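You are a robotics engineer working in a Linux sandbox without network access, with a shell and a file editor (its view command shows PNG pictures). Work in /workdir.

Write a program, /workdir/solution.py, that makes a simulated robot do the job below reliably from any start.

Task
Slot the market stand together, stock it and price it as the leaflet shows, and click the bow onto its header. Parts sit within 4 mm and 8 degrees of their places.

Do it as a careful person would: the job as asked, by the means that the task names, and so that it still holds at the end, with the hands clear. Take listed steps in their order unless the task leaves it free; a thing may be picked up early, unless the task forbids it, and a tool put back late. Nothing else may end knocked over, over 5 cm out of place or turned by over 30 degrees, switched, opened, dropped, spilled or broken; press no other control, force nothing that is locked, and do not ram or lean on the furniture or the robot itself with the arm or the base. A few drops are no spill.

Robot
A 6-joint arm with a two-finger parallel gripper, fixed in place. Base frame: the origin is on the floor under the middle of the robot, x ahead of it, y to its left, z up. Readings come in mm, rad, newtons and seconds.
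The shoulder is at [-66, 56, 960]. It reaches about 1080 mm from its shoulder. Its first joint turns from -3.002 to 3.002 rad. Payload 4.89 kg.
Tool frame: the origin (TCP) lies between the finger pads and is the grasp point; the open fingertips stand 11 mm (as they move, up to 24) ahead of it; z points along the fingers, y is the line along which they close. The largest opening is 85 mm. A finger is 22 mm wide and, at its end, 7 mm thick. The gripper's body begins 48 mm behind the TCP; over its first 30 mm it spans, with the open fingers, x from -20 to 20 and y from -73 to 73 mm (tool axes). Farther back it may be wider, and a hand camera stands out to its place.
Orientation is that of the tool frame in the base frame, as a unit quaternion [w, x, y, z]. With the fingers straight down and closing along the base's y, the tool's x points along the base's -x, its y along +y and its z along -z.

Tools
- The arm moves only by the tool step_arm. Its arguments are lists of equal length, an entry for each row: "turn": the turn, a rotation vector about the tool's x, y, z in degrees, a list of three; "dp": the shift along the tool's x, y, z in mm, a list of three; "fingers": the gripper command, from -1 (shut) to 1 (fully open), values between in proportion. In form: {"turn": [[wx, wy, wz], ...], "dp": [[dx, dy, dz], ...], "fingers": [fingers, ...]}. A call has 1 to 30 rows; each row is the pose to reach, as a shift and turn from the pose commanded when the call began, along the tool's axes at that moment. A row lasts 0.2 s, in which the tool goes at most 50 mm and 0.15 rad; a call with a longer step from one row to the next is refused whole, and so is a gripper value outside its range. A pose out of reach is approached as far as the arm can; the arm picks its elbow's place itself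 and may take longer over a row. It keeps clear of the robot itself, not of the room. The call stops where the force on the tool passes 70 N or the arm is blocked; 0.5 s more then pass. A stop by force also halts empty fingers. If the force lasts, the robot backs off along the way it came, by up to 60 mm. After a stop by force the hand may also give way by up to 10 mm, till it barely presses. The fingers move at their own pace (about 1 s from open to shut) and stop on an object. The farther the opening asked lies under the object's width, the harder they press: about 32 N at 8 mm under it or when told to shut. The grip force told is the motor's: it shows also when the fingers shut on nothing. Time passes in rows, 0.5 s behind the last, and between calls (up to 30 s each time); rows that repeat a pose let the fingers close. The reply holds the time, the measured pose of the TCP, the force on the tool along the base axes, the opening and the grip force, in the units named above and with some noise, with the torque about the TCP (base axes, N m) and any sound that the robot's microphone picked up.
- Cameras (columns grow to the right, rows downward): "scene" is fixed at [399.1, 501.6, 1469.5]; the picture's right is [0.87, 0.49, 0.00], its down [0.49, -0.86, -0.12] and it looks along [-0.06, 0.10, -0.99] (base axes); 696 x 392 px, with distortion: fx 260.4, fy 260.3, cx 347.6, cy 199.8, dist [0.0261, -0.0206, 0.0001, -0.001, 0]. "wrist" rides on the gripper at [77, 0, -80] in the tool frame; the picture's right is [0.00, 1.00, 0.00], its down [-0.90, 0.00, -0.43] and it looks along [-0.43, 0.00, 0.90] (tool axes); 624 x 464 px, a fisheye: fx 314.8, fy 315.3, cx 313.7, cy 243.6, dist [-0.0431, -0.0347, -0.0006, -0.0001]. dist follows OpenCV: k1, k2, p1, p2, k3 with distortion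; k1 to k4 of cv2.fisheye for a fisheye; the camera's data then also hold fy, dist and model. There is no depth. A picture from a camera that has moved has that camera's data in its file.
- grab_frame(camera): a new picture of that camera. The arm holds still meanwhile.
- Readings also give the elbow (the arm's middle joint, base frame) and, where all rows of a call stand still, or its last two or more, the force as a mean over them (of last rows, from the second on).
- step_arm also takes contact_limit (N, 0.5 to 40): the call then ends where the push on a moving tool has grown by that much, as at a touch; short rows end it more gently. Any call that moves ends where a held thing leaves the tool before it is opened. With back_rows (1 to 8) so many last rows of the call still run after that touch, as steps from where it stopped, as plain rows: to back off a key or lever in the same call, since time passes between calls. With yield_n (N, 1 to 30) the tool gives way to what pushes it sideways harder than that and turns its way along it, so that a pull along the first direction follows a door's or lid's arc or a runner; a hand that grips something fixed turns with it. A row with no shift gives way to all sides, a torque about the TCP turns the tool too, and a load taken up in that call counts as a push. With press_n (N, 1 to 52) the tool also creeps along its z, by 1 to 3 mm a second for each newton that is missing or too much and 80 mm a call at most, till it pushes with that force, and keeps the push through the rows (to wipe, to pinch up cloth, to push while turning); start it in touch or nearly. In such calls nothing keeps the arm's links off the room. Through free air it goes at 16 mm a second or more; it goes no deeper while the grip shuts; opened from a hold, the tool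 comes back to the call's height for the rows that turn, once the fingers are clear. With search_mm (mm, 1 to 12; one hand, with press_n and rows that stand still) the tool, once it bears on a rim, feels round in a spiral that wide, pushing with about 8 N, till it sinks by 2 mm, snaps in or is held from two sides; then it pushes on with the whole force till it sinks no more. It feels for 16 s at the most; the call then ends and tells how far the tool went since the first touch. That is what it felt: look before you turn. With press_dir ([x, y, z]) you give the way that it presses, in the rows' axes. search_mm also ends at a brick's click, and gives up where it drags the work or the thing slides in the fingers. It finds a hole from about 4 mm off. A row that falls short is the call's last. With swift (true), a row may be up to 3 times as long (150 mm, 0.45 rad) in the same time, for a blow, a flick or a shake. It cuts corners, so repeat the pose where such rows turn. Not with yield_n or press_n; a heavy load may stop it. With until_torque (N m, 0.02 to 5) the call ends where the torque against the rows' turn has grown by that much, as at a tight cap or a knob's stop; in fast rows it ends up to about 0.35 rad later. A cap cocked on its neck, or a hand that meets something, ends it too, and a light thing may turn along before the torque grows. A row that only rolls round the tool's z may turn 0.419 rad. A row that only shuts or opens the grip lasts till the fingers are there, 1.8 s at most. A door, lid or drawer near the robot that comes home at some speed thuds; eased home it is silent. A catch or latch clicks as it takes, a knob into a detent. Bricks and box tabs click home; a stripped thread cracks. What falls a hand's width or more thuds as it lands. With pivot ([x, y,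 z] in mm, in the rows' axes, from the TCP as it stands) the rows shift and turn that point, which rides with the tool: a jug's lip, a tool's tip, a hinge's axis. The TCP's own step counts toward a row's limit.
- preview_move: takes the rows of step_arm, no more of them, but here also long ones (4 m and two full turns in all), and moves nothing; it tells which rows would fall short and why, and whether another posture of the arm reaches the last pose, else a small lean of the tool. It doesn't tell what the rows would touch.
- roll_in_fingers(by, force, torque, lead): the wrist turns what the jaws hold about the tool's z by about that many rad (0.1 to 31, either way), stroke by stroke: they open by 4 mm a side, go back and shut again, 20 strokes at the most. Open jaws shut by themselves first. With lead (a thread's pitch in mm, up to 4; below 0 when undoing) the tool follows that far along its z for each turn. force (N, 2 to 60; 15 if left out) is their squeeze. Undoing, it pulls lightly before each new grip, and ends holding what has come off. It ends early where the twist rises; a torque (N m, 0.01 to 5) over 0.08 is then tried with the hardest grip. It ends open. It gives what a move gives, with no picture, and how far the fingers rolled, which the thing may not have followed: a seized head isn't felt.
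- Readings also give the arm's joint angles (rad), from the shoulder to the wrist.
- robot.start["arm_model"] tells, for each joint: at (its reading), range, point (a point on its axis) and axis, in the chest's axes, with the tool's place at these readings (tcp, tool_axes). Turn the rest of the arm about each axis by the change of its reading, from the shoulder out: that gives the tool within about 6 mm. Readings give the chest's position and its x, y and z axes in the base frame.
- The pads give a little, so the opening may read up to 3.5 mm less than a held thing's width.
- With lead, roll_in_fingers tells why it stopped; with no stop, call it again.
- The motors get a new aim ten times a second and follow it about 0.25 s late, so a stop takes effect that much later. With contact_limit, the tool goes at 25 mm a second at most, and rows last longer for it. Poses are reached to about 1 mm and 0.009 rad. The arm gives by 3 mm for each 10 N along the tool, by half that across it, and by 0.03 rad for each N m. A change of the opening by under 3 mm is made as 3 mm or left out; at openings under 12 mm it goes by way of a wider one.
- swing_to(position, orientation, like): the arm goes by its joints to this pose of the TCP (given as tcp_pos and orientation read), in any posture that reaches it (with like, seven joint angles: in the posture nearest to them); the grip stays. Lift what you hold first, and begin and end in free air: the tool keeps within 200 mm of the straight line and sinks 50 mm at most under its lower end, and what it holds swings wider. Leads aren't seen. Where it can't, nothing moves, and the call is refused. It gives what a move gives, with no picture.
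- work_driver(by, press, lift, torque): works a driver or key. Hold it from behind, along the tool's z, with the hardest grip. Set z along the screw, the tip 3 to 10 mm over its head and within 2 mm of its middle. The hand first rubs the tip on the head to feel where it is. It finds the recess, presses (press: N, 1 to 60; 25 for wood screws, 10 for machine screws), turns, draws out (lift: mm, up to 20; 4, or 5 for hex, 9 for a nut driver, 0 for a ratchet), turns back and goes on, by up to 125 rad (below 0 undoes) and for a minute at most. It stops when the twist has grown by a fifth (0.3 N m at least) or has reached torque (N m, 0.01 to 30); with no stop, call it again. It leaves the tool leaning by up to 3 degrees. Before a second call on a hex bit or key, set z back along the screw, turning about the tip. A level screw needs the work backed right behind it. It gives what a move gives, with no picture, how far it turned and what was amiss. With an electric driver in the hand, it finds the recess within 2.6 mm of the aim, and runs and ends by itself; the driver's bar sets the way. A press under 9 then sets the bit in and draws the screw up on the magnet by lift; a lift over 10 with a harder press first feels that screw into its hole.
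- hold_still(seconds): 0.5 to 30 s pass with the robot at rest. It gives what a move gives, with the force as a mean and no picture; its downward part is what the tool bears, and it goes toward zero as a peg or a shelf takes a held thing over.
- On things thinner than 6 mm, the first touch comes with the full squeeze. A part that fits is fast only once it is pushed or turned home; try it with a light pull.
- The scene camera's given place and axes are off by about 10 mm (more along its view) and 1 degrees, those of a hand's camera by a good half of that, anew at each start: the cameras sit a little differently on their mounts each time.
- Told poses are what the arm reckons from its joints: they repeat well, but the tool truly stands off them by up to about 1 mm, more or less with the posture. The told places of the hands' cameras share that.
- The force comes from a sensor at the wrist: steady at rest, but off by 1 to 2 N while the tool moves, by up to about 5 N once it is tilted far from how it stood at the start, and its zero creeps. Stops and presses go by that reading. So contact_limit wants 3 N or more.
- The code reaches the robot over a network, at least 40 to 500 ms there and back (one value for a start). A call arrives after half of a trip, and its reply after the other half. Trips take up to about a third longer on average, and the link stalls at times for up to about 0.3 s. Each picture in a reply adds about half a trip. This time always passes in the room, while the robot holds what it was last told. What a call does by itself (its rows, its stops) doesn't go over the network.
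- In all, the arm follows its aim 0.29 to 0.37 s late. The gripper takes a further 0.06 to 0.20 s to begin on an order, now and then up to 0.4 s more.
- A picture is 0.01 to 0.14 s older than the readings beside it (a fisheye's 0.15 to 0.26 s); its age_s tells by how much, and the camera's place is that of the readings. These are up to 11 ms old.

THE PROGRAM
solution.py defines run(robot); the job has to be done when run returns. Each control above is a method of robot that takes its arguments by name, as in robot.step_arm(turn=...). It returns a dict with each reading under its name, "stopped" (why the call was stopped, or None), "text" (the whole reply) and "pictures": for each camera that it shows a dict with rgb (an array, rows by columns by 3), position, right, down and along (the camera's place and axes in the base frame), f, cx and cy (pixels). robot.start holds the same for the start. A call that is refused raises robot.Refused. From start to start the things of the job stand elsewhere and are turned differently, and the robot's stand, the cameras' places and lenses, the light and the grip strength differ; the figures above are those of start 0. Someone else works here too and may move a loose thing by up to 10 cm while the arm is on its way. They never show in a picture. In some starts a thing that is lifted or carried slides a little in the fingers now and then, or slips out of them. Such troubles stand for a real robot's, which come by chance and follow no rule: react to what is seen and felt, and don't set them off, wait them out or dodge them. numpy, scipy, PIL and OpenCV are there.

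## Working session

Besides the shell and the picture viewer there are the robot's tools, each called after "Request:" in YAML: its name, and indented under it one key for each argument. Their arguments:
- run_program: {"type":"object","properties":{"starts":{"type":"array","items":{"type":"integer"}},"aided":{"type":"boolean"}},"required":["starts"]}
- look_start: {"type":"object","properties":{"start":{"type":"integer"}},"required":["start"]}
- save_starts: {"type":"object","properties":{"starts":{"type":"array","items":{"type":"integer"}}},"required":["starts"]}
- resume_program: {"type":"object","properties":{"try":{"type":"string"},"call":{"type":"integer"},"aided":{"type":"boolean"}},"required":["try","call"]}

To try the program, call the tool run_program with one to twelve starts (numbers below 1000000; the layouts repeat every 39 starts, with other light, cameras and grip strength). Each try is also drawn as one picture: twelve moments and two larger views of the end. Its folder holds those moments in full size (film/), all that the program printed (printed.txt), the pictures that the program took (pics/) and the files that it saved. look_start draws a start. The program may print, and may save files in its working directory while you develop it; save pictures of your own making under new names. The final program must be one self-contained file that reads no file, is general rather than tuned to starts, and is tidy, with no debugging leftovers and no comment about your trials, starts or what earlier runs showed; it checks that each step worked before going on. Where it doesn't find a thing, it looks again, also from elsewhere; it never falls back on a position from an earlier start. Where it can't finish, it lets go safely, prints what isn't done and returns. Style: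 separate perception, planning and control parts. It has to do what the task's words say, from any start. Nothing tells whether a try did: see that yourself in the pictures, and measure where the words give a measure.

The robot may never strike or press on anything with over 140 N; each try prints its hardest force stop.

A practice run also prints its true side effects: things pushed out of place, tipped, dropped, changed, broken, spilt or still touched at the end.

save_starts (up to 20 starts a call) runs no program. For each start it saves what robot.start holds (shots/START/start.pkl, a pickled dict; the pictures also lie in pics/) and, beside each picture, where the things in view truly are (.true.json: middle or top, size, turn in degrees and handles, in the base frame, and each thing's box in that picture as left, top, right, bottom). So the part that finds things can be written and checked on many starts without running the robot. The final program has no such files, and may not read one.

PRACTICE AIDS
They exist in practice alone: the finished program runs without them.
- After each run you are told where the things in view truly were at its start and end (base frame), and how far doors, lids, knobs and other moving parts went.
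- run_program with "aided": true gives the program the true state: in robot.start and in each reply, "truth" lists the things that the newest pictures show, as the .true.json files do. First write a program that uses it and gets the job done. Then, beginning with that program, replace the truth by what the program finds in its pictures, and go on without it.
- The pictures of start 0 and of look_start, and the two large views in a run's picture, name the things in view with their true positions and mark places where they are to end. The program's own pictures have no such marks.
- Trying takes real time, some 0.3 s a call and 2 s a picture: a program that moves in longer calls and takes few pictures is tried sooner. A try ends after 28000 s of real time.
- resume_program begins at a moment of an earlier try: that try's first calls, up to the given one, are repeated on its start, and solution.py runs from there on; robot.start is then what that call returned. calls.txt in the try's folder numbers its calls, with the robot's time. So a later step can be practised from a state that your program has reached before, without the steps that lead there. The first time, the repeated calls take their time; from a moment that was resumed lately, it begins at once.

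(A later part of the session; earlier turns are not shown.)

```bash
cd /workdir && cat src/p6.py
```

```text
class Worker:
    """Looks, takes, carries and seats, keeping the scene up to date."""

    def __init__(self, robot):
        self.robot, self.arm, self.scene = robot, Arm(robot), Scene()
        self.held = self.grip = self.gripped = self.origin = self.tray_home = None
        self.tried, self.upset = [], False

    def terrain(self, *without):
        scene = self.scene
        return Terrain(scene.base, scene.tray, [t for t in scene.things if t is not self.held and t not in without])

    # ---- moving and looking ----

    def check_grip(self, stopped=None):
        """Keeps the held part's pose up to date; the fingertips draw it along as their opening changes."""
        part, width = self.held, self.arm.width
        if part is None:
            return
        if "left the tool" in (stopped or "") or width < self.gripped - 5 - HANDLING[part.shape].give:
            part.pose, self.held = self.arm.pose @ inv(self.grip), None
            note('DROP', part.name, show(part.pose, self.scene.base.pose))  #DEV
            self.scene.lose(part)
            self.upset = True
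            raise Setback("it slipped out of the fingers")
        self.grip, self.gripped = self.grip @ shift(0, 0, tip_depth(self.gripped) - tip_depth(width)), width
        part.pose = self.arm.pose @ inv(self.grip)

    def go(self, poses, stride=30, **options):
        stopped = self.arm.follow(poses, stride, **options)
        self.check_grip(stopped)
        if stopped and "as much as was asked" not in stopped:
            raise Setback(stopped)
        return bool(stopped)

    def travel(self, goal, opening=85):
        """Goes over everything to a pose, with the fingers at the narrower of their two openings.

        A held part comes down at the end as gently as if it might touch.
        """
        arm, terrain = self.arm, self.terrain()
        load = apply(inv(self.grip), self.held.shape.skin) if self.held else None
        for sag in (14, 7, 0) if self.held else (0,):
            path = route(arm.aim, goal, terrain, min(arm.width, opening), load, sag)
            if path is not None:
                break
        else:
            raise Setback("there is no free way")
        if self.held:
            self.go(path[:1], 14)
            self.go(path[1:-1], 24)
            if self.go(path[-1:], 6, contact_limit=8):
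                raise Setback("it met something on the way")
        else:
            change = 1 if opening < arm.width else -1
            self.go(path[:change], 45)
            if abs(opening - arm.opening) > 1:
                arm.set_fingers(opening)
            self.go(path[change:], 45)

    def look(self):
        self.arm.settle()
        self.check_grip()
        data = self.robot.grab_frame(camera="wrist")["pictures"]["wrist"]
        return Picture(data, self.scene.camera, self.arm.pose, self.arm.width)

    def look_at(self, views):
        """Pictures from those of the views (as viewpoint takes them) that the arm can take."""
        pictures = []
        for view in views:
            pose = viewpoint(self.terrain(), *view)
            if pose is not None:
                with contextlib.suppress(Setback):
                    self.travel(pose)
                pictures.append(self.look())
        if not pictures:
            raise Setback("there is no place to look from")
        return pictures

    def overview(self, bearing):
        """Pictures from high above the table, on both sides of a bearing; and a frame on the table there."""
        spots = [apply(turn(Z, bearing + side), (750, 0, TABLE)) for side in (18, 0, -18)]
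        pictures = []
        for spot in spots:
            pose = viewpoint(None, spot, 540, 0, 15)
            ends = np.linspace(*[np.r_[inv(facing(p[:3, 3]))[1, 3], yaw_of(facing(p[:3, 3])), p[2, 3], attitude(p)]
                                 for p in (self.arm.aim, pose)], 9)[1:]
            arc = np.array([apply(turn(Z, yaw), (0, -out, z)) for out, yaw, z in ends[:, :3]])
            self.go(attitude_poses(arc, ends[:, 3:]), 45)
            pictures.append(self.look())
        return pictures, facing(spots[1])

    def survey(self, aside):
        """Finds the kit, calibrates the camera on it, and finds its parts; the first views are turned so far aside."""
        scene, watch = self.scene, self.robot.start["pictures"]["scene"]
        self.arm.opening = 85
        self.go([at_height(self.arm.aim, max(self.arm.aim[2, 3], 1150))])
        aimed = watch["position"] + watch["along"] * (TABLE - watch["position"][2]) / watch["along"][2]
        for further in (0, 35, -35, 70, -70):
            bearing = float(np.clip(yaw_of(facing(aimed)) + 90 + further, -120, 120))
            pictures, frame = self.overview(bearing + aside)
            if scene.find_base_and_tray(pictures, frame):
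                break
        else:
            raise Setback("the base and the tray were not found")
        if abs(yaw_of(facing(scene.base.middle)) + 90 - bearing) > 12:
            pictures, frame = self.overview(yaw_of(facing(scene.base.middle)) + 90 + aside)
            scene.find_base_and_tray(pictures, frame)
        base, tray = scene.base.pose, scene.tray.pose
        on_tray = self.look_at([(apply(tray, (30, -10, 20)), 400, 0, 15), (apply(tray, (30, -30, 20)), 400, -60, 10),
                                (apply(tray, (30, -60, 20)), 330, 0, 30)])
        on_base = self.look_at([(apply(base, (0, 0, 18)), 380, -80, 5), (apply(base, (-40, -20, 18)), 290, 0, 15),
                                (apply(base, (-40, -20, 18)), 340, 70, 5), (apply(base, (-150, 160, 50)), 380, 0, 50)])
        pictures += on_tray + on_base
        support = calibrate(scene.camera, pictures, [scene.base, scene.tray], scene.things)
        note('calibrate', support, show(scene.camera.mount))  #DEV
        scene.find_shelves(pictures)
        shelves = [part for part in scene.loose(SHELF) if part.pose is not None]
        if not shelves:
            raise Setback("the shelves were not found")
        among = np.mean([shelf.middle for shelf in shelves], 0)
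        on_shelves = self.look_at([(among, 330, 0, 15), (among, 330, 70, 10)])
        scene.find_shelves(on_base + on_shelves)
        shelves = [part for part in scene.loose(SHELF) if part.pose is not None]
        support = calibrate(scene.camera, on_tray + on_base + on_shelves, [scene.base] + shelves, scene.things)
        note('calibrate', support, show(scene.camera.mount), len(shelves))  #DEV
        if support < 0.55:
            raise Setback("the camera could not be calibrated")
        balance_white(scene.camera, on_base + on_shelves, shelves, scene.things)
        scene.find_leaflet(pictures + on_shelves)
        if not scene.follow(scene.tray_load, on_tray, 90):
            raise Setback("the tray was not found")
        fit([scene.tray], on_tray, scene.things, (4, 4, 0, 0, 0, 2))
        terrain = self.terrain(*scene.parts)
        for part in scene.loose(SIDE, HEADER, STRIP, CARD, BOW, CANDLE, FIZZER, LOTION):
            scene.search(part, on_tray + on_base * (part.shape is SIDE), terrain, scene.tray.middle, 260)
        for part in scene.parts:
            part.astray = part.pose is None
        self.tray_home = scene.tray.pose

    def find(self, part):
        """Looks for a part that isn't where it was expected: near there first, then all over the table."""
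        scene, last = self.scene, part.pose
        near = scene.tray.middle if last is None else part.middle
        near[2] = self.terrain(part).height(near).clip(TABLE, TABLE + 120)
        across = [apply(scene.base.pose, (x, -30, 20)) for x in (-300, 0, 300)]
        for views, centre, reach in (([(near, 330, 0, 15), (near, 330, -50, 5), (near, 300, 50, 35)], near, 200),
                                     ([(spot, 420, 0, 25) for spot in across], across[1], 650),
                                     ([(spot, 380, 70, 0) for spot in across[::-1]], across[1], 650)):
            pictures = self.look_at(views)
            part.pose, part.astray = None, False
            tray = scene.tray.pose
            scene.follow(scene.tray_load, pictures, 30)
            self.upset |= distance(tray, scene.tray.pose) > 4
            scene.audit(pictures)
            terrain = self.terrain(*(other for other in scene.loose(*PLAY) if other.shape.small))
            if scene.search(part, pictures, terrain, centre, reach, last):
                spot, span, found = part.middle, 220 if part.shape.small else 300, part.pose
                pictures = self.look_at([(spot, span, 0, 5), (spot, span, 0, 10, -35), (spot, span, 0, 45),
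                                         (spot, span, 0, 10, 35)])
                if scene.search(part, pictures, terrain, spot, 60, found):
                    return

    def round_up(self, wanted=()):
        """Finds the parts that are astray, and those of the wanted ones that are missing or lie at a slant."""
        for part in [*wanted, *(part for part in self.scene.parts if part not in wanted)]:
            if part.astray or part in wanted and (part.pose is None or lean_of(part.pose) > 15):
                self.find(part)

    # ---- taking and putting ----

    def take(self, part, plan):
        """Brings the fingers round a part and shuts them on it."""
        arm, scene = self.arm, self.scene

        def grasp():
            return part.pose @ leaning(plan.lean) @ plan.grip

        def over(height):
            return shift(height * way_out(part.pose @ plan.grip)) @ grasp()

        planned = grasp()
        self.tried.append(planned)
        rise = self.terrain().lift(planned, hand_points(int(plan.opening), plan.width), 8)
        rise = float(np.clip(rise + 25 * abs(planned[2, 1]), 20, 45))
        self.travel(over(rise), plan.opening)
        above = self.look()
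        if not scene.confirm(part, [above]):
            scene.lose(part)
            raise Setback("it is not where it was seen")
        if distance(grasp(), planned) > 8 or scene.audit([above], part):
            raise Setback("things have been moved")
        self.go([over(rise - 3)])
        self.go([grasp()], 6, contact_limit=5)
        if distance(arm.pose, grasp()) > 4:
            self.back_out(part, rise, "the fingers met something")
        close, planned = self.look(), grasp()
        if not scene.confirm(part, [close], 0.6) or distance(grasp(), planned) > 4:
            self.back_out(part, rise, "it has been moved")
        scene.confirm(part, [above, close], 0.4)
        give = HANDLING[part.shape].give
        arm.opening = plan.width if give else 0
        arm.rows([grasp()])
        arm.settle()
        note('  gripped', part.name, arm.width, show(arm.pose, grasp()))  #DEV
        if not -5 < arm.width - plan.width < 3 + give:
            arm.set_fingers(plan.opening)
            self.back_out(part, rise, "the fingers did not get it")
        off = inv(grasp()) @ arm.pose
        self.grip = plan.grip @ twist(np.r_[off[:3, 3], rotation_between(np.eye(4), off)] * (1, 0, 1, 0, 1, 0))
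        self.held, self.gripped, self.origin = part, arm.width, part.pose

    def back_out(self, part, rise, reason):
        self.scene.lose(part)
        self.go([shift(rise * way_out(self.arm.pose)) @ self.arm.pose])
        raise Setback(reason)

    def let_go(self, part):
        self.held = None
        self.arm.set_fingers(release_opening(self.arm.width + HANDLING[part.shape].give))

    def lower(self, goal, force):
        """Goes straight down till the push has grown by so much; returns the height left above the goal."""
        self.go([at_height(self.arm.aim, goal[2, 3] - 3 - 0.3 * force)], 4, contact_limit=force)
        return self.arm.pose[2, 3] - goal[2, 3]

    def put_back(self):
        """Returns the held part to where it was taken from; failing that, sets it down where it is."""
        part, goal = self.held, self.origin @ self.grip
        try:
            self.travel(raised(goal, HANDLING[part.shape].entry + 8))
            if self.lower(goal, 4) > 3:
                self.wiggle(goal, 3 * goal[:3, 1], 4)
        except Setback:
            if self.held:
                self.arm.follow([at_height(self.arm.aim, TABLE)], 4, contact_limit=4)
        self.let_go(part)
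        self.scene.lose(part)

    def wiggle(self, goal, way, force):
        """Presses down lightly while rocking to and fro; returns the height left above the goal."""
        centre = at_height(goal, self.arm.aim[2, 3])
        poses = [shift(share * way) @ centre for share in (0, 0.5, 1, 0.5, 0, -0.5, -1, -0.5, 0)]
        self.check_grip(self.arm.rows(poses, press_n=force, press_dir=(-self.arm.aim[2, :3]).tolist()))
        return self.arm.pose[2, 3] - goal[2, 3]

    def sight(self, place=None, wary=False):
        """Measures the held part, and what it goes onto, in one picture; while wary, both have to show clearly.

        A card shows only its edge, which tells nothing.
        """
        picture, scene, part = self.look(), self.scene, self.held
        least = wary * (0.4 if part.shape is BOW else 0.3 if part.shape.walls else 0)
        if part.shape is not CARD and scene.fit_in_hand(part, picture, self.arm.width) < least:
            raise Setback("it has shifted in the fingers")
        self.grip = inv(part.pose) @ self.arm.pose
        if place:
            before = place.pose
            if scene.track_stand([picture], 0.5) < 0.28 * wary:
                raise Setback("the stand is not where it was seen")
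            for support in place.supports:
                scene.confirm(support.part, [picture], 0.25)
            note('  place moved', show(place.pose, before))  #DEV

    def hover(self, goal, height):
        """Comes to rest over a goal, feeling its way there, and ends with a small step down."""
        if self.go([raised(goal, height + 1)], 6, contact_limit=6):
            self.go([raised(self.arm.aim, 6)], 6)
        self.arm.settle()
        self.go([raised(self.arm.aim, -1)])

    def seat(self, place, variant):
        """Feels the held part into its place and pushes it home."""
        handling = HANDLING[place.shape]
        across = [(0, 1.5), (0, -1.5)] + ([(3, 0), (-3, 0), (6, 0), (-6, 0)] if place.shape is CARD else
                                          [(1.5, 0), (-1.5, 0), (0, 3), (0, -3)])
        for attempt, (x, y) in enumerate([(0, 0), (0, 0), *across]):
            if attempt % 3 == 1:
                self.sight(place)
            goal = place.pose @ shift(x, y, 0) @ variant @ self.grip
            self.hover(goal, handling.entry + 4)
            left = self.lower(goal, 4)
            note('  seat', attempt, 'left %.1f' % left, self.arm.force)  #DEV
            if left < -3.5:
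                raise Setback("there is nothing under it")
            for way in (place.pose[:3, 1], place.pose[:3, 0]):
                if left > handling.home:
                    left = self.wiggle(goal, 2.5 * way, 4)
                    note('    wiggle %.1f' % left, self.arm.force)  #DEV
            if left < handling.home + 4.5:
                left = self.lower(goal, handling.push - 4)
                note('    firm %.1f' % left, self.arm.force)  #DEV
            if left < handling.home + 0.4 * attempt:
                return
            self.go([raised(self.arm.aim, max(handling.entry - left, 0) + 6)], 10)
        raise Setback("it does not go into its place")

    def click(self, place, variant):
        """Probes for the header's edge with the bow's clip, and pushes till the clip snaps.

        A picture tells least along its line of sight, so a clip that touches early is taken to be farther along that.
        """
        arm, handling, snaps = self.arm, HANDLING[BOW], self.arm.snaps
        for attempt, y in enumerate((0, 0, 0, 1.3, -1.3, 2.6, -2.6, 3.9, -3.9, 5.2, -5.2)):
            if attempt % 3 == 2:
                self.sight(place, True)
            goal = place.pose @ shift(0, y, 0) @ variant @ self.grip
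            self.hover(goal, handling.entry + 4)
            left = self.lower(goal, 3)
            note('  seat', attempt, 'left %.1f' % left, self.arm.force)  #DEV
            sight = unit((self.held.pose - arm.pose @ CAMERA_IN_TOOL)[:3, 3])
            if left > handling.entry + 1.5 and sight[2] < -0.4:
                self.grip = inv(shift(sight * (handling.entry - left) / sight[2]) @ self.held.pose) @ arm.pose
            elif handling.home < left < handling.entry - 1:
                left = self.wiggle(goal, 2 * place.pose[:3, 1], 4)
                note('    wiggle %.1f' % left, self.arm.force)  #DEV
            x = tip = 0
            for change in (0, 0, 1, -1, 2, -2) if left < handling.entry - 2 else ():
                if arm.snaps == snaps:
                    x, tip = (x, 10 * change) if left > 4.5 else (1.5 * change, tip)
                    spot = place.pose @ shift(x, y, 3) @ turn(X, tip) @ shift(0, 0, -3) @ variant @ self.grip
                    self.go([raised(arm.aim, 2), raised(spot, left + 2)], 4)
                    left = max(self.lower(spot, handling.push), 1)
                    note('    firm %.1f' % (self.arm.pose[2, 3] - spot[2, 3]), self.arm.force, 'click', x, tip)  #DEV
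            if arm.snaps > snaps:
                return
            self.go([raised(arm.aim, max(handling.entry - left, 0) + 6)], 10)
        raise Setback("it does not click on")

    def slide(self, handle, group, way):
        """Slides a group of things over the table by one of them."""
        plan = plan_move(handle, handle.pose, [(handle.pose, 0)], self.terrain(handle), self.tried)
        if plan is None:
            raise Setback("there is no way to take it")
        note('PULL', handle.name, way, 'cost %.1f' % plan.cost)  #DEV
        self.take(handle, plan)
        start, poses, self.held = self.arm.pose, [thing.pose for thing in group], None
        self.arm.follow([shift(way) @ start], 4, contact_limit=25)
        for thing, pose in zip(group, poses):
            thing.pose = shift((self.arm.pose - start)[:3, 3] * (1, 1, 0)) @ pose
        self.let_go(handle)
        spot, before = group[0].middle, group[0].pose
        pictures = self.look_at([(spot, 330, 0, 15), (spot, 330, -60, 10)])
        for scale in (4, 1):
            support = fit(group, pictures, self.scene.things, scale * np.array((1.5, 1.5, 0, 0, 0, 0.5)))
        note('  pulled', support, show(group[0].pose, poses[0]), show(group[0].pose, before))  #DEV

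    def set_aside(self, part):
        """Takes a part that lies in the way to a free spot."""
        self.round_up([part])
        plan = part.pose is not None and plan_regrip(part, None, self.scene, self.terrain(part), self.tried)
        if not plan:
            raise Setback(f"the {part.name} is in the way")
        self.move(part, plan, None, True)

    def bring_within_reach(self, place):
        """Before a place is filled, pulls the stand by a shelf or the tray by a card holder, if a board needs that."""
        scene, by_stand = self.scene, place.shape is SHELF
        wanted = next(other for other in scene.places if other.shape is (HEADER if by_stand else place.shape))
        boards, shelves = scene.loose(wanted.shape), [part for part in scene.stand if part.shape is SHELF]
        self.round_up(boards)
        if not boards or boards[0].pose is None or lean_of(boards[0].pose) > 15:
            return
        terrain = Terrain(scene.base, scene.tray, [scene.leaflet])
        stand, tray = plan_pulls(boards[0], wanted, terrain, (0, 20, 40) if by_stand and shelves else (0,))
        if stand:
            self.slide(shelves[0], scene.stand, -stand * scene.base.pose[:3, 1])
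        elif not by_stand and tray:
            for part in scene.before_tray(tray):
                self.persist(part.name, lambda _: self.set_aside(part), 2)
            self.slide(scene.tray, scene.tray_load, -tray * scene.tray.pose[:3, 1])

    def return_tray(self):
        way = (self.tray_home - self.scene.tray.pose)[:3, 3]
        if np.linalg.norm(way) > 30:
            self.round_up()
            self.slide(self.scene.tray, self.scene.tray_load, way)

    def move(self, part, plan, place, wary):
        """Takes a part and puts it at the plan's goal, which is in a place or (with None) on a free spot."""
        note('MOVE', part.name, 'cost %.1f' % plan.cost, apply(plan.grip, [0, 0, tip_depth(plan.width)]).round(), plan.lean, plan.opening, attitude(plan.goal @ plan.grip).round(), '' if place else 'REST')  #DEV
        entry, variant = HANDLING[part.shape].entry, place and inv(place.pose) @ plan.goal
        self.take(part, plan)
        closing = self.arm.aim[:3, 1]
        self.go([shift(16 * unit(1.1 * Z - closing[2] * closing)) @ self.arm.aim], 6)
        self.sight()
        over = raised(plan.goal @ self.grip, entry + 18)
        self.travel(over if posture(over)[0] > 4 else raised(over, -10))
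        self.sight(place, wary)
        if place is None:
            self.lower(plan.goal @ self.grip, 4)
        elif part.shape is BOW:
            self.click(place, variant)
        else:
            self.seat(place, variant)
        self.let_go(part)
        part.pose = place.pose @ variant if place else plan.goal

    def inspect(self, part, place):
        """Whether a part sits in its place, as seen from the front or, if that leaves a doubt, from more sides."""
        span = 200 if part.shape.small else 300
        scene, expected, pictures = self.scene, part.pose, []
        for views in ([(0, 40)], [(-60, 15), (50, 30)]):
            part.pose = expected
            pictures += self.look_at([(part.middle, span, *view) for view in views])
            scene.track_stand(pictures)
            misfit = scene.misfit(part, place, pictures)
            if misfit is not None and (misfit < 1 or part.shape is BOW):
                part.pose = expected
                scene.confirm(part, pictures, 0.4)
                scene.audit(pictures, part)
                return True
        if misfit is None:
            scene.lose(part)
        return False

    def straighten(self, card, place):
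        """Stands a card that leans in its slot upright, by pinching it there."""
        plan = plan_move(card, place.pose, [(place.pose, 0)], self.terrain(card))
        if plan is None or plan.cost > 12:
            raise Setback("it leans, and there is no way to take it")
        pinch, card.pose = place.pose @ plan.grip, place.pose
        note('STRAIGHTEN', card.name, 'cost %.1f' % plan.cost, attitude(pinch).round())  #DEV
        self.travel(raised(pinch, 25), 24)
        if not self.go([pinch], 6, contact_limit=5):
            self.arm.settle()
            self.arm.set_fingers(0)
            self.let_go(card)

    def choose(self, place, parts):
        """The part to move next, its plan, and the place that this fills, unless it is only set down for a new grip."""
        goals = goals_in(place)
        moves = [(plan_move(part, part.pose, goals, self.terrain(part), self.tried), part, place) for part in parts]
        for part in parts:
            if (part.shape is BOW or part.shape not in RACKS) and all(plan is None or plan.cost > 9 for plan, *_ in moves):
                moves.append((plan_regrip(part, goals, self.scene, self.terrain(part), self.tried), part, None))
        moves = [move for move in moves if move[0]]
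        if not moves:
            raise Setback("there is no way to take it")
        return min(moves, key=lambda move: move[0].cost)

    def try_to_fill(self, place, wary):
        scene = self.scene
        parts = [part for part in scene.loose(place.shape) if part.colour == place.colour]
        self.round_up(parts)
        if self.upset:
            self.review()
        parts = [part for part in parts if part.pose is not None]
        if not parts:
            raise Setback("it was not found")
        for part in parts:
            if part.shape is not BOW and distance(part.pose, place.pose) < 3:
                if part.shape is CARD:
                    self.straighten(part, place)
                if self.inspect(part, place):
                    place.part = part
                    return
        plan, part, target = self.choose(place, parts)
        self.move(part, plan, target, wary)
        if target and self.inspect(part, place):
            place.part = part

    def persist(self, name, step, tries, done=lambda: True):
        """Repeats a step, given the number of the try, till it is done; returns why it isn't, else None."""
        reasons = []
        for attempt in range(tries):
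            try:
                step(attempt)
                if done():
                    return None
                reasons.append("it does not sit right")
            except Setback as setback:
                reasons.append(str(setback))
                if self.held:
                    self.upset = True
                    self.put_back()
            note('SET', name, reasons[-1])  #DEV
            if sum(reason.endswith(("not found", "no way to take it")) for reason in reasons) > 1:
                break
        return reasons[-1]

    def fill(self, place):
        """Gets a fitting part into a place; returns why that failed, else None."""
        self.tried = []
        if place.shape in (STRIP, HEADER) or place.name == "middle shelf":
            self.persist("reach", lambda _: self.bring_within_reach(place), 2)
        return self.persist(place.name, lambda attempt: self.try_to_fill(place, attempt < 2), 8, lambda: place.part)

    def review(self):
        """Looks the stand over from three sides, and inspects the parts on top that seem to have been upset."""
        scene, spot = self.scene, apply(self.scene.base.pose, (0, 0, 110))
        pictures = self.look_at([(spot, 300, -50, 20), (spot, 300, 40, 30), (spot, 300, 0, 50)])
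        self.upset = not scene.follow(scene.stand, pictures, 120)
        if self.upset:
            raise Setback("the stand was not found")
        scene.track_stand(pictures, 2)
        bearing = [support for place in scene.places if place.part for support in place.supports]
        for place in scene.places:
            if place.part and place not in bearing:
                part, expected = place.part, place.part.pose
                misfit, part.pose = scene.misfit(part, place, pictures), expected
                if (misfit is None or misfit > 1.2) and not self.inspect(part, place):
                    scene.lose(part)
        self.round_up()

    def build(self):
        """Fills the places in the leaflet's order, unless too many fail; returns what is left undone, with the reasons."""
        places, undone = self.scene.places, {}
        for _ in range(3):
            for _ in range(2 * len(places)):
                place = next((p for p in places if p.part is None and p.name not in undone), None)
                if place is None or len(undone) > 2:
                    break
                reason = self.fill(place) if all(s.part for s in place.supports) else "what it rests on is missing"
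                if reason:
                    undone[place.name] = reason
            self.persist("review", lambda _: self.review(), 2)
            if undone or all(place.part for place in places):
                break
        self.persist("tray", lambda _: self.return_tray(), 3)
        return {place.name: undone.get(place.name, "the work was broken off") for place in places if place.part is None}


def run(robot):
    worker = Worker(robot)
    reason = worker.persist("survey", lambda attempt: worker.survey(-10 * attempt), 3)
    undone = {"the whole stand": reason} if reason else worker.build()
    for name, reason in undone.items():
        print(f"Not done: {name}, as {reason}.")
        note('SET not done', name, reason)  #DEV
```

Request:
run_program:
  starts: [5555,5583,5627,5667,5707,5747,5787,5827,5869,5909,5950,5992]

```text
start 5555: the program ran to its end; ended at 1055 s after 674 calls; force stops 0; side effects: none; picture: runs/045_start5555/film.png
truly, at the start (base frame, mm): plywood stand base middle [401.0, 526.0, 769.0], turned -43.0 degrees; stepped side middle [522.0, 387.0, 884.0], turned -47.0 degrees; stepped side middle [547.0, 361.0, 884.0], turned -47.0 degrees; pink header board middle [734.0, 411.0, 799.0], turned -47.0 degrees; teal name strip middle [713.0, 391.0, 781.0], turned -47.0 degrees; white stand shelf middle [122.0, 681.0, 783.0], turned -45.0 degrees; pink bath fizzer middle [593.0, 247.0, 790.0], turned -47.0 degrees; blue bath fizzer middle [636.0, 202.0, 790.0], turned -47.0 degrees; yellow bath fizzer middle [551.0, 292.0, 790.0], turned -47.0 degrees; yellow price card middle [546.0, 216.0, 792.0], turned -47.0 degrees; white stand shelf middle [182.0, 741.0, 783.0], turned -45.0 degrees; green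 votive candle middle [684.0, 248.0, 793.0], turned -47.0 degrees; orange votive candle middle [598.0, 338.0, 793.0], turned -47.0 degrees; purple votive candle middle [641.0, 293.0, 793.0], turned -47.0 degrees; green price card middle [585.0, 175.0, 792.0], turned -47.0 degrees; white stand shelf middle [243.0, 801.0, 783.0], turned -45.0 degrees
truly, at the end (base frame, mm): plywood stand base middle [401.0, 526.0, 769.0], turned -43.0 degrees; stepped side middle [482.0, 449.0, 883.0], turned -43.0 degrees; stepped side middle [319.0, 602.0, 883.0], turned -43.0 degrees; pink header board middle [471.0, 602.0, 992.0], turned -43.0 degrees; teal name strip middle [330.0, 449.0, 794.0], turned -43.0 degrees; white stand shelf middle [357.0, 480.0, 815.0], turned -43.0 degrees; pink bath fizzer middle [300.0, 533.0, 835.0], turned 17.0 degrees; blue bath fizzer middle [339.0, 497.0, 835.0], turned 107.0 degrees; yellow bath fizzer middle [377.0, 462.0, 835.0], turned 18.0 degrees; yellow price card middle [409.0, 421.0, 836.0], turned -43.0 degrees; white stand shelf middle [400.0, 524.0, 850.0], turned -43.0 degrees; green votive candle middle [342.0, 578.0, 872.0], turned -44.0 degrees; orange votive candle middle [380.0, 542.0, 872.0], turned -42.0 degrees; purple votive candle middle [419.0, 506.0, 872.0], turned -44.0 degrees; green price card middle [452.0, 466.0, 871.0], turned -43.0 degrees; white stand shelf middle [443.0, 570.0, 885.0], turned -43.0 degrees
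calls 674 pics 116 cpu 98 time 1054.5

start 5583: the program ran to its end; ended at 1044 s after 693 calls; force stops 0; side effects: none; picture: runs/045_start5583/film.png
truly, at the start (base frame, mm): plywood stand base middle [332.0, 672.0, 769.0], turned -45.0 degrees; stepped side middle [467.0, 530.0, 884.0], turned -47.0 degrees; stepped side middle [491.0, 503.0, 884.0], turned -47.0 degrees; pink header board middle [679.0, 552.0, 799.0], turned -47.0 degrees; teal name strip middle [658.0, 532.0, 781.0], turned -47.0 degrees; white stand shelf middle [18.0, 842.0, 783.0], turned -48.0 degrees; pink bath fizzer middle [536.0, 389.0, 790.0], turned -47.0 degrees; blue bath fizzer middle [579.0, 344.0, 790.0], turned -47.0 degrees; yellow bath fizzer middle [494.0, 435.0, 790.0], turned -47.0 degrees; yellow price card middle [489.0, 359.0, 792.0], turned -47.0 degrees; white stand shelf middle [82.0, 899.0, 783.0], turned -48.0 degrees; green votive candle middle [627.0, 389.0, 793.0], turned -47.0 degrees; orange votive candle middle [543.0, 480.0, 793.0], turned -47.0 degrees; purple votive candle middle [585.0, 434.0, 793.0], turned -47.0 degrees; green price card middle [528.0, 317.0, 792.0], turned -47.0 degrees; white stand shelf middle [145.0, 955.0, 783.0], turned -48.0 degrees
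truly, at the end (base frame, mm): plywood stand base middle [332.0, 672.0, 769.0], turned -45.0 degrees; stepped side middle [411.0, 593.0, 883.0], turned -45.0 degrees; stepped side middle [253.0, 750.0, 883.0], turned -45.0 degrees; pink header board middle [405.0, 745.0, 992.0], turned -45.0 degrees; teal name strip middle [259.0, 598.0, 794.0], turned -45.0 degrees; white stand shelf middle [287.0, 627.0, 815.0], turned -45.0 degrees; pink bath fizzer middle [232.0, 682.0, 835.0], turned 16.0 degrees; blue bath fizzer middle [268.0, 646.0, 835.0], turned -135.0 degrees; yellow bath fizzer middle [306.0, 609.0, 835.0], turned -15.0 degrees; yellow price card middle [339.0, 567.0, 836.0], turned -45.0 degrees; white stand shelf middle [331.0, 670.0, 850.0], turned -45.0 degrees; green votive candle middle [276.0, 724.0, 872.0], turned -45.0 degrees; orange votive candle middle [312.0, 688.0, 872.0], turned -45.0 degrees; purple votive candle middle [350.0, 652.0, 872.0], turned -47.0 degrees; green price card middle [381.0, 611.0, 871.0], turned -44.0 degrees; white stand shelf middle [375.0, 714.0, 885.0], turned -44.0 degrees
calls 693 pics 120 cpu 88 time 1043.5

start 5627: the program ran to its end; ended at 1969 s after 1180 calls; force stops 0; side effects: none; picture: runs/045_start5627/film.png
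truly, at the start (base frame, mm): plywood stand base middle [368.0, 707.0, 769.0], turned -45.0 degrees; stepped side middle [494.0, 546.0, 884.0], turned -46.0 degrees; stepped side middle [518.0, 520.0, 884.0], turned -46.0 degrees; pink header board middle [705.0, 571.0, 799.0], turned -46.0 degrees; teal name strip middle [684.0, 551.0, 781.0], turned -46.0 degrees; white stand shelf middle [87.0, 858.0, 783.0], turned -45.0 degrees; pink bath fizzer middle [565.0, 406.0, 790.0], turned -46.0 degrees; blue bath fizzer middle [608.0, 362.0, 790.0], turned -46.0 degrees; yellow bath fizzer middle [522.0, 451.0, 790.0], turned -46.0 degrees; yellow price card middle [518.0, 375.0, 792.0], turned -46.0 degrees; white stand shelf middle [169.0, 903.0, 783.0], turned 139.0 degrees; green votive candle middle [656.0, 407.0, 793.0], turned -46.0 degrees; orange votive candle middle [570.0, 497.0, 793.0], turned -46.0 degrees; purple votive candle middle [613.0, 452.0, 793.0], turned -46.0 degrees; green price card middle [557.0, 334.0, 792.0], turned -46.0 degrees; white stand shelf middle [207.0, 978.0, 783.0], turned -45.0 degrees
truly, at the end (base frame, mm): plywood stand base middle [368.0, 707.0, 769.0], turned -45.0 degrees; stepped side middle [288.0, 786.0, 883.0], turned -45.0 degrees; stepped side middle [446.0, 627.0, 883.0], turned -45.0 degrees; pink header board middle [440.0, 781.0, 992.0], turned -45.0 degrees; teal name strip middle [293.0, 633.0, 794.0], turned -45.0 degrees; white stand shelf middle [323.0, 662.0, 815.0], turned -45.0 degrees; pink bath fizzer middle [267.0, 717.0, 835.0], turned 15.0 degrees; blue bath fizzer middle [305.0, 681.0, 835.0], turned -15.0 degrees; yellow bath fizzer middle [342.0, 644.0, 835.0], turned -15.0 degrees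; yellow price card middle [372.0, 602.0, 836.0], turned -45.0 degrees; white stand shelf middle [366.0, 706.0, 850.0], turned -45.0 degrees; green votive candle middle [311.0, 763.0, 872.0], turned -42.0 degrees; orange votive candle middle [347.0, 725.0, 872.0], turned -47.0 degrees; purple votive candle middle [384.0, 688.0, 872.0], turned -48.0 degrees; green price card middle [416.0, 645.0, 871.0], turned -45.0 degrees; white stand shelf middle [410.0, 749.0, 885.0], turned -45.0 degrees
calls 1180 pics 209 cpu 187 time 1968.3

start 5667: the program ran to its end; ended at 1203 s after 798 calls; force stops 0; side effects: none; picture: runs/045_start5667/film.png
truly, at the start (base frame, mm): plywood stand base middle [368.0, 636.0, 769.0], turned -45.0 degrees; stepped side middle [490.0, 480.0, 884.0], turned -41.0 degrees; stepped side middle [517.0, 456.0, 884.0], turned -41.0 degrees; pink header board middle [698.0, 524.0, 799.0], turned -41.0 degrees; teal name strip middle [679.0, 502.0, 781.0], turned -41.0 degrees; white stand shelf middle [87.0, 787.0, 783.0], turned -45.0 degrees; pink bath fizzer middle [573.0, 348.0, 790.0], turned -41.0 degrees; blue bath fizzer middle [620.0, 307.0, 790.0], turned -41.0 degrees; yellow bath fizzer middle [527.0, 389.0, 790.0], turned -41.0 degrees; yellow price card middle [529.0, 313.0, 792.0], turned -41.0 degrees; white stand shelf middle [147.0, 847.0, 783.0], turned -45.0 degrees; green votive candle middle [663.0, 357.0, 793.0], turned -41.0 degrees; orange votive candle middle [570.0, 438.0, 793.0], turned -41.0 degrees; purple votive candle middle [617.0, 398.0, 793.0], turned -41.0 degrees; green price card middle [572.0, 275.0, 792.0], turned -41.0 degrees; white stand shelf middle [207.0, 907.0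, 783.0], turned -45.0 degrees
truly, at the end (base frame, mm): plywood stand base middle [368.0, 636.0, 769.0], turned -45.0 degrees; stepped side middle [447.0, 557.0, 883.0], turned -45.0 degrees; stepped side middle [288.0, 715.0, 883.0], turned -45.0 degrees; pink header board middle [442.0, 710.0, 992.0], turned -45.0 degrees; teal name strip middle [294.0, 563.0, 794.0], turned -45.0 degrees; white stand shelf middle [323.0, 592.0, 815.0], turned -45.0 degrees; pink bath fizzer middle [267.0, 646.0, 835.0], turned 16.0 degrees; blue bath fizzer middle [305.0, 610.0, 835.0], turned -134.0 degrees; yellow bath fizzer middle [342.0, 573.0, 835.0], turned 16.0 degrees; yellow price card middle [373.0, 530.0, 836.0], turned -45.0 degrees; white stand shelf middle [366.0, 634.0, 850.0], turned -45.0 degrees; green votive candle middle [311.0, 688.0, 872.0], turned -45.0 degrees; orange votive candle middle [347.0, 653.0, 872.0], turned -45.0 degrees; purple votive candle middle [385.0, 615.0, 872.0], turned -46.0 degrees; green price card middle [571.0, 400.0, 769.0], turned -51.0 degrees; white stand shelf middle [410.0, 679.0, 885.0], turned -45.0 degrees
Not done: green card, as there is no way to take it.
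calls 798 pics 148 cpu 112 time 1202.9

start 5707: the program ran to its end; ended at 1077 s after 671 calls; force stops 0; side effects: none; picture: runs/045_start5707/film.png
truly, at the start (base frame, mm): plywood stand base middle [402.0, 646.0, 769.0], turned -42.0 degrees; stepped side middle [533.0, 525.0, 884.0], turned -44.0 degrees; stepped side middle [559.0, 501.0, 884.0], turned -44.0 degrees; pink header board middle [744.0, 560.0, 799.0], turned -44.0 degrees; teal name strip middle [724.0, 539.0, 781.0], turned -44.0 degrees; white stand shelf middle [79.0, 848.0, 783.0], turned -48.0 degrees; pink bath fizzer middle [611.0, 390.0, 790.0], turned -44.0 degrees; blue bath fizzer middle [656.0, 347.0, 790.0], turned -44.0 degrees; yellow bath fizzer middle [566.0, 433.0, 790.0], turned -44.0 degrees; yellow price card middle [565.0, 356.0, 792.0], turned -44.0 degrees; white stand shelf middle [142.0, 905.0, 783.0], turned -48.0 degrees; green votive candle middle [702.0, 395.0, 793.0], turned -44.0 degrees; orange votive candle middle [612.0, 480.0, 793.0], turned -44.0 degrees; purple votive candle middle [657.0, 437.0, 793.0], turned -44.0 degrees; green price card middle [607.0, 317.0, 792.0], turned -44.0 degrees; white stand shelf middle [205.0, 962.0, 783.0], turned -48.0 degrees
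truly, at the end (base frame, mm): plywood stand base middle [402.0, 646.0, 769.0], turned -42.0 degrees; stepped side middle [485.0, 571.0, 883.0], turned -42.0 degrees; stepped side middle [318.0, 721.0, 883.0], turned -42.0 degrees; pink header board middle [471.0, 724.0, 992.0], turned -42.0 degrees; teal name strip middle [333.0, 569.0, 794.0], turned -42.0 degrees; white stand shelf middle [360.0, 599.0, 815.0], turned -42.0 degrees; pink bath fizzer middle [301.0, 652.0, 835.0], turned 18.0 degrees; blue bath fizzer middle [340.0, 618.0, 835.0], turned -132.0 degrees; yellow bath fizzer middle [379.0, 581.0, 835.0], turned 19.0 degrees; yellow price card middle [413.0, 541.0, 836.0], turned -42.0 degrees; white stand shelf middle [401.0, 645.0, 850.0], turned -42.0 degrees; green votive candle middle [343.0, 696.0, 872.0], turned -41.0 degrees; orange votive candle middle [381.0, 662.0, 872.0], turned -44.0 degrees; purple votive candle middle [420.0, 628.0, 872.0], turned -42.0 degrees; green price card middle [454.0, 587.0, 871.0], turned -41.0 degrees; white stand shelf middle [442.0, 692.0, 885.0], turned -42.0 degrees
calls 671 pics 115 cpu 87 time 1076.9

start 5747: the program ran to its end; ended at 1476 s after 851 calls; force stops 0; side effects: none; picture: runs/045_start5747/film.png
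truly, at the start (base frame, mm): plywood stand base middle [399.0, 659.0, 769.0], turned -45.0 degrees; stepped side middle [527.0, 538.0, 884.0], turned -47.0 degrees; stepped side middle [552.0, 512.0, 884.0], turned -47.0 degrees; pink header board middle [739.0, 562.0, 799.0], turned -47.0 degrees; teal name strip middle [718.0, 542.0, 781.0], turned -47.0 degrees; white stand shelf middle [122.0, 822.0, 783.0], turned -45.0 degrees; pink bath fizzer middle [598.0, 399.0, 790.0], turned -47.0 degrees; blue bath fizzer middle [640.0, 353.0, 790.0], turned -47.0 degrees; yellow bath fizzer middle [555.0, 444.0, 790.0], turned -47.0 degrees; yellow price card middle [550.0, 368.0, 792.0], turned -47.0 degrees; white stand shelf middle [182.0, 882.0, 783.0], turned -45.0 degrees; green votive candle middle [688.0, 399.0, 793.0], turned -47.0 degrees; orange votive candle middle [603.0, 489.0, 793.0], turned -47.0 degrees; purple votive candle middle [646.0, 444.0, 793.0], turned -47.0 degrees; green price card middle [590.0, 326.0, 792.0], turned -47.0 degrees; white stand shelf middle [243.0, 943.0, 783.0], turned -45.0 degrees
truly, at the end (base frame, mm): plywood stand base middle [399.0, 659.0, 769.0], turned -45.0 degrees; stepped side middle [478.0, 580.0, 883.0], turned -46.0 degrees; stepped side middle [320.0, 739.0, 883.0], turned -45.0 degrees; pink header board middle [474.0, 732.0, 992.0], turned -45.0 degrees; teal name strip middle [325.0, 587.0, 794.0], turned -45.0 degrees; white stand shelf middle [354.0, 616.0, 815.0], turned -45.0 degrees; pink bath fizzer middle [299.0, 672.0, 835.0], turned 16.0 degrees; blue bath fizzer middle [336.0, 635.0, 835.0], turned -13.0 degrees; yellow bath fizzer middle [373.0, 596.0, 835.0], turned -15.0 degrees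; yellow price card middle [404.0, 555.0, 836.0], turned -45.0 degrees; white stand shelf middle [398.0, 658.0, 850.0], turned -45.0 degrees; green votive candle middle [344.0, 713.0, 872.0], turned -44.0 degrees; orange votive candle middle [380.0, 676.0, 872.0], turned -47.0 degrees; purple votive candle middle [416.0, 639.0, 872.0], turned -51.0 degrees; green price card middle [585.0, 468.0, 769.0], turned -46.0 degrees; white stand shelf middle [442.0, 702.0, 885.0], turned -45.0 degrees
Not done: green card, as there is no way to take it.
calls 851 pics 161 cpu 133 time 1475.4

start 5787: the program ran to its end; ended at 1080 s after 724 calls; force stops 0; side effects: none; picture: runs/045_start5787/film.png
truly, at the start (base frame, mm): plywood stand base middle [474.0, 672.0, 769.0], turned -45.0 degrees; stepped side middle [593.0, 534.0, 884.0], turned -45.0 degrees; stepped side middle [618.0, 508.0, 884.0], turned -45.0 degrees; pink header board middle [804.0, 564.0, 799.0], turned -45.0 degrees; teal name strip middle [783.0, 543.0, 781.0], turned -45.0 degrees; white stand shelf middle [182.0, 816.0, 783.0], turned -49.0 degrees; pink bath fizzer middle [668.0, 396.0, 790.0], turned -45.0 degrees; blue bath fizzer middle [711.0, 352.0, 790.0], turned -45.0 degrees; yellow bath fizzer middle [624.0, 440.0, 790.0], turned -45.0 degrees; yellow price card middle [621.0, 364.0, 792.0], turned -45.0 degrees; white stand shelf middle [262.0, 855.0, 783.0], turned -44.0 degrees; green votive candle middle [777.0, 381.0, 793.0], turned 75.0 degrees; orange votive candle middle [670.0, 486.0, 793.0], turned -45.0 degrees; purple votive candle middle [714.0, 443.0, 793.0], turned -45.0 degrees; green price card middle [661.0, 323.0, 792.0], turned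 -45.0 degrees; white stand shelf middle [309.0, 928.0, 783.0], turned -49.0 degrees
truly, at the end (base frame, mm): plywood stand base middle [449.0, 647.0, 769.0], turned -45.0 degrees; stepped side middle [528.0, 567.0, 883.0], turned -45.0 degrees; stepped side middle [370.0, 726.0, 883.0], turned -45.0 degrees; pink header board middle [522.0, 719.0, 992.0], turned -45.0 degrees; teal name strip middle [375.0, 573.0, 794.0], turned -45.0 degrees; white stand shelf middle [403.0, 601.0, 815.0], turned -45.0 degrees; pink bath fizzer middle [348.0, 657.0, 835.0], turned 17.0 degrees; blue bath fizzer middle [385.0, 619.0, 835.0], turned 105.0 degrees; yellow bath fizzer middle [421.0, 582.0, 835.0], turned 14.0 degrees; yellow price card middle [453.0, 540.0, 836.0], turned -45.0 degrees; white stand shelf middle [447.0, 645.0, 850.0], turned -45.0 degrees; green votive candle middle [391.0, 700.0, 872.0], turned 75.0 degrees; orange votive candle middle [429.0, 663.0, 872.0], turned -46.0 degrees; purple votive candle middle [466.0, 626.0, 872.0], turned -41.0 degrees; green price card middle [498.0, 584.0, 871.0], turned -45.0 degrees; white stand shelf middle [492.0, 689.0, 885.0], turned -45.0 degrees
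calls 724 pics 127 cpu 83 time 1080.1

start 5827: the program ran to its end; ended at 1210 s after 791 calls; force stops 0; side effects: none; picture: runs/045_start5827/film.png
truly, at the start (base frame, mm): plywood stand base middle [398.0, 661.0, 769.0], turned -45.0 degrees; stepped side middle [522.0, 534.0, 884.0], turned -45.0 degrees; stepped side middle [548.0, 508.0, 884.0], turned -45.0 degrees; pink header board middle [733.0, 564.0, 799.0], turned -45.0 degrees; teal name strip middle [713.0, 543.0, 781.0], turned -45.0 degrees; white stand shelf middle [133.0, 808.0, 783.0], turned -44.0 degrees; pink bath fizzer middle [597.0, 396.0, 790.0], turned -45.0 degrees; blue bath fizzer middle [641.0, 352.0, 790.0], turned -45.0 degrees; yellow bath fizzer middle [553.0, 440.0, 790.0], turned -45.0 degrees; yellow price card middle [550.0, 364.0, 792.0], turned -45.0 degrees; white stand shelf middle [192.0, 869.0, 783.0], turned -44.0 degrees; green votive candle middle [687.0, 399.0, 793.0], turned -45.0 degrees; orange votive candle middle [600.0, 486.0, 793.0], turned -45.0 degrees; purple votive candle middle [643.0, 443.0, 793.0], turned -45.0 degrees; green price card middle [591.0, 323.0, 792.0], turned -45.0 degrees; white stand shelf middle [251.0, 930.0, 783.0], turned -44.0 degrees
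truly, at the end (base frame, mm): plywood stand base middle [398.0, 661.0, 769.0], turned -45.0 degrees; stepped side middle [477.0, 581.0, 883.0], turned -45.0 degrees; stepped side middle [319.0, 740.0, 883.0], turned -45.0 degrees; pink header board middle [471.0, 734.0, 992.0], turned -45.0 degrees; teal name strip middle [324.0, 588.0, 794.0], turned -45.0 degrees; white stand shelf middle [354.0, 616.0, 815.0], turned -45.0 degrees; pink bath fizzer middle [299.0, 672.0, 835.0], turned 16.0 degrees; blue bath fizzer middle [335.0, 635.0, 835.0], turned -104.0 degrees; yellow bath fizzer middle [373.0, 597.0, 835.0], turned 15.0 degrees; yellow price card middle [591.0, 404.0, 769.0], turned -44.0 degrees; white stand shelf middle [397.0, 660.0, 850.0], turned -45.0 degrees; green votive candle middle [342.0, 714.0, 872.0], turned -45.0 degrees; orange votive candle middle [379.0, 677.0, 872.0], turned -46.0 degrees; purple votive candle middle [416.0, 641.0, 872.0], turned -47.0 degrees; green price card middle [447.0, 600.0, 871.0], turned -45.0 degrees; white stand shelf middle [441.0, 703.0, 885.0], turned -45.0 degrees
Not done: yellow card, as there is no way to take it.
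calls 791 pics 144 cpu 99 time 1209.4

start 5869: the program ran to its end; ended at 1178 s after 788 calls; force stops 0; side effects: none; picture: runs/045_start5869/film.png
truly, at the start (base frame, mm): plywood stand base middle [468.0, 652.0, 769.0], turned -47.0 degrees; stepped side middle [606.0, 527.0, 884.0], turned -48.0 degrees; stepped side middle [630.0, 500.0, 884.0], turned -48.0 degrees; pink header board middle [818.0, 545.0, 799.0], turned -48.0 degrees; teal name strip middle [796.0, 526.0, 781.0], turned -48.0 degrees; white stand shelf middle [175.0, 822.0, 783.0], turned -46.0 degrees; pink bath fizzer middle [673.0, 385.0, 790.0], turned -48.0 degrees; blue bath fizzer middle [714.0, 339.0, 790.0], turned -48.0 degrees; yellow bath fizzer middle [631.0, 431.0, 790.0], turned -48.0 degrees; yellow price card middle [625.0, 356.0, 792.0], turned -48.0 degrees; white stand shelf middle [236.0, 881.0, 783.0], turned -46.0 degrees; green votive candle middle [780.0, 379.0, 793.0], turned 130.0 degrees; orange votive candle middle [680.0, 476.0, 793.0], turned -48.0 degrees; purple votive candle middle [722.0, 429.0, 793.0], turned -48.0 degrees; green price card middle [663.0, 313.0, 792.0], turned -48.0 degrees; white stand shelf middle [298.0, 940.0, 783.0], turned -46.0 degrees
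truly, at the end (base frame, mm): plywood stand base middle [455.0, 640.0, 769.0], turned -47.0 degrees; stepped side middle [532.0, 558.0, 883.0], turned -47.0 degrees; stepped side middle [378.0, 721.0, 883.0], turned -46.0 degrees; pink header board middle [530.0, 712.0, 992.0], turned -46.0 degrees; teal name strip middle [379.0, 568.0, 794.0], turned -46.0 degrees; white stand shelf middle [408.0, 595.0, 815.0], turned -46.0 degrees; pink bath fizzer middle [354.0, 651.0, 835.0], turned 14.0 degrees; blue bath fizzer middle [390.0, 613.0, 835.0], turned -134.0 degrees; yellow bath fizzer middle [427.0, 576.0, 835.0], turned 13.0 degrees; yellow price card middle [457.0, 533.0, 836.0], turned -47.0 degrees; white stand shelf middle [453.0, 638.0, 850.0], turned -46.0 degrees; green votive candle middle [399.0, 695.0, 872.0], turned 126.0 degrees; orange votive candle middle [435.0, 657.0, 872.0], turned -47.0 degrees; purple votive candle middle [472.0, 618.0, 872.0], turned -48.0 degrees; green price card middle [502.0, 576.0, 871.0], turned -47.0 degrees; white stand shelf middle [498.0, 680.0, 885.0], turned -46.0 degrees
Not done: blue lotion, as it was not found.
calls 788 pics 142 cpu 94 time 1177.4

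start 5909: the program ran to its end; ended at 1229 s after 759 calls; force stops 0; side effects: none; picture: runs/045_start5909/film.png
truly, at the start (base frame, mm): plywood stand base middle [509.0, 636.0, 769.0], turned -45.0 degrees; stepped side middle [621.0, 476.0, 884.0], turned -42.0 degrees; stepped side middle [648.0, 452.0, 884.0], turned -42.0 degrees; pink header board middle [830.0, 517.0, 799.0], turned -42.0 degrees; teal name strip middle [811.0, 496.0, 781.0], turned -42.0 degrees; pink bath fizzer middle [703.0, 343.0, 790.0], turned -42.0 degrees; blue bath fizzer middle [749.0, 301.0, 790.0], turned -42.0 degrees; yellow bath fizzer middle [657.0, 384.0, 790.0], turned -42.0 degrees; yellow price card middle [658.0, 308.0, 792.0], turned -42.0 degrees; green votive candle middle [793.0, 350.0, 793.0], turned -42.0 degrees; orange votive candle middle [701.0, 433.0, 793.0], turned -42.0 degrees; purple votive candle middle [747.0, 392.0, 793.0], turned -42.0 degrees; green price card middle [701.0, 270.0, 792.0], turned -42.0 degrees; white stand shelf middle [309.0, 933.0, 783.0], turned -44.0 degrees; blue mini lotion middle [745.0, 482.0, 804.0], turned -42.0 degrees; pink mini lotion middle [791.0, 441.0, 804.0], turned -42.0 degrees
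truly, at the end (base frame, mm): plywood stand base middle [484.0, 611.0, 769.0], turned -45.0 degrees; stepped side middle [404.0, 689.0, 883.0], turned -45.0 degrees; stepped side middle [562.0, 531.0, 883.0], turned -45.0 degrees; pink header board middle [557.0, 684.0, 992.0], turned -45.0 degrees; teal name strip middle [410.0, 536.0, 794.0], turned -45.0 degrees; white stand shelf middle [438.0, 564.0, 815.0], turned -45.0 degrees; pink bath fizzer middle [383.0, 620.0, 835.0], turned 15.0 degrees; blue bath fizzer middle [419.0, 582.0, 835.0], turned -134.0 degrees; yellow bath fizzer middle [457.0, 545.0, 835.0], turned 16.0 degrees; yellow price card middle [488.0, 503.0, 836.0], turned -45.0 degrees; white stand shelf middle [483.0, 609.0, 850.0], turned -45.0 degrees; green votive candle middle [427.0, 664.0, 872.0], turned -45.0 degrees; orange votive candle middle [464.0, 626.0, 872.0], turned -47.0 degrees; purple votive candle middle [501.0, 590.0, 872.0], turned -45.0 degrees; green price card middle [533.0, 548.0, 871.0], turned -45.0 degrees; white stand shelf middle [525.0, 653.0, 885.0], turned -45.0 degrees
calls 759 pics 135 cpu 92 time 1228.7

start 5950: the program ran to its end; ended at 1153 s after 673 calls; force stops 0; side effects: none; picture: runs/045_start5950/film.png
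truly, at the start (base frame, mm): plywood stand base middle [286.0, 640.0, 769.0], turned -44.0 degrees; stepped side middle [416.0, 498.0, 884.0], turned -45.0 degrees; stepped side middle [442.0, 473.0, 884.0], turned -45.0 degrees; pink header board middle [627.0, 528.0, 799.0], turned -45.0 degrees; teal name strip middle [607.0, 508.0, 781.0], turned -45.0 degrees; white stand shelf middle [-21.0, 816.0, 783.0], turned 126.0 degrees; pink bath fizzer middle [491.0, 361.0, 790.0], turned -45.0 degrees; blue bath fizzer middle [535.0, 317.0, 790.0], turned -45.0 degrees; yellow bath fizzer middle [447.0, 404.0, 790.0], turned -45.0 degrees; yellow price card middle [444.0, 328.0, 792.0], turned -45.0 degrees; white stand shelf middle [65.0, 845.0, 783.0], turned -48.0 degrees; green votive candle middle [581.0, 363.0, 793.0], turned -45.0 degrees; orange votive candle middle [494.0, 451.0, 793.0], turned -45.0 degrees; purple votive candle middle [537.0, 407.0, 793.0], turned -45.0 degrees; green price card middle [485.0, 288.0, 792.0], turned -45.0 degrees; white stand shelf middle [128.0, 903.0, 783.0], turned -48.0 degrees
truly, at the end (base frame, mm): plywood stand base middle [286.0, 640.0, 769.0], turned -44.0 degrees; stepped side middle [366.0, 562.0, 883.0], turned -44.0 degrees; stepped side middle [205.0, 718.0, 883.0], turned -44.0 degrees; pink header board middle [357.0, 714.0, 992.0], turned -44.0 degrees; teal name strip middle [213.0, 565.0, 794.0], turned -44.0 degrees; white stand shelf middle [284.0, 639.0, 850.0], turned -44.0 degrees; pink bath fizzer middle [184.0, 649.0, 835.0], turned 15.0 degrees; blue bath fizzer middle [222.0, 613.0, 835.0], turned -134.0 degrees; yellow bath fizzer middle [261.0, 576.0, 835.0], turned -14.0 degrees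; yellow price card middle [292.0, 535.0, 836.0], turned -44.0 degrees; white stand shelf middle [241.0, 595.0, 815.0], turned -44.0 degrees; green votive candle middle [227.0, 692.0, 872.0], turned -43.0 degrees; orange votive candle middle [264.0, 657.0, 872.0], turned -44.0 degrees; purple votive candle middle [302.0, 620.0, 872.0], turned -44.0 degrees; green price card middle [333.0, 577.0, 871.0], turned -44.0 degrees; white stand shelf middle [327.0, 683.0, 885.0], turned -44.0 degrees
calls 673 pics 116 cpu 94 time 1152.2

start 5992: the program ran to its end; ended at 1284 s after 779 calls; force stops 0; side effects: none; picture: runs/045_start5992/film.png
truly, at the start (base frame, mm): plywood stand base middle [297.0, 707.0, 769.0], turned -45.0 degrees; stepped side middle [416.0, 569.0, 884.0], turned -45.0 degrees; stepped side middle [442.0, 543.0, 884.0], turned -45.0 degrees; pink header board middle [627.0, 599.0, 799.0], turned -45.0 degrees; teal name strip middle [607.0, 578.0, 781.0], turned -45.0 degrees; white stand shelf middle [16.0, 858.0, 783.0], turned -45.0 degrees; pink bath fizzer middle [491.0, 431.0, 790.0], turned -45.0 degrees; blue bath fizzer middle [526.0, 379.0, 790.0], turned 151.0 degrees; yellow bath fizzer middle [447.0, 475.0, 790.0], turned -45.0 degrees; yellow price card middle [444.0, 399.0, 792.0], turned -45.0 degrees; white stand shelf middle [76.0, 918.0, 783.0], turned -45.0 degrees; green votive candle middle [581.0, 434.0, 793.0], turned -45.0 degrees; orange votive candle middle [494.0, 522.0, 793.0], turned -45.0 degrees; purple votive candle middle [537.0, 478.0, 793.0], turned -45.0 degrees; green price card middle [485.0, 359.0, 792.0], turned -45.0 degrees; white stand shelf middle [152.0, 945.0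, 783.0], turned -45.0 degrees
truly, at the end (base frame, mm): plywood stand base middle [299.0, 707.0, 769.0], turned -45.0 degrees; stepped side middle [379.0, 628.0, 883.0], turned -45.0 degrees; stepped side middle [219.0, 786.0, 883.0], turned -45.0 degrees; pink header board middle [372.0, 782.0, 992.0], turned -45.0 degrees; teal name strip middle [226.0, 633.0, 794.0], turned -45.0 degrees; white stand shelf middle [255.0, 662.0, 815.0], turned -45.0 degrees; pink bath fizzer middle [199.0, 718.0, 835.0], turned 16.0 degrees; blue bath fizzer middle [237.0, 680.0, 835.0], turned -178.0 degrees; yellow bath fizzer middle [273.0, 643.0, 835.0], turned -14.0 degrees; yellow price card middle [304.0, 602.0, 836.0], turned -45.0 degrees; white stand shelf middle [298.0, 706.0, 850.0], turned -45.0 degrees; green votive candle middle [242.0, 760.0, 872.0], turned -44.0 degrees; orange votive candle middle [280.0, 724.0, 872.0], turned -45.0 degrees; purple votive candle middle [316.0, 687.0, 872.0], turned -45.0 degrees; green price card middle [348.0, 645.0, 871.0], turned -45.0 degrees; white stand shelf middle [341.0, 750.0, 885.0], turned -45.0 degrees
calls 779 pics 138 cpu 118 time 1283.5
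```

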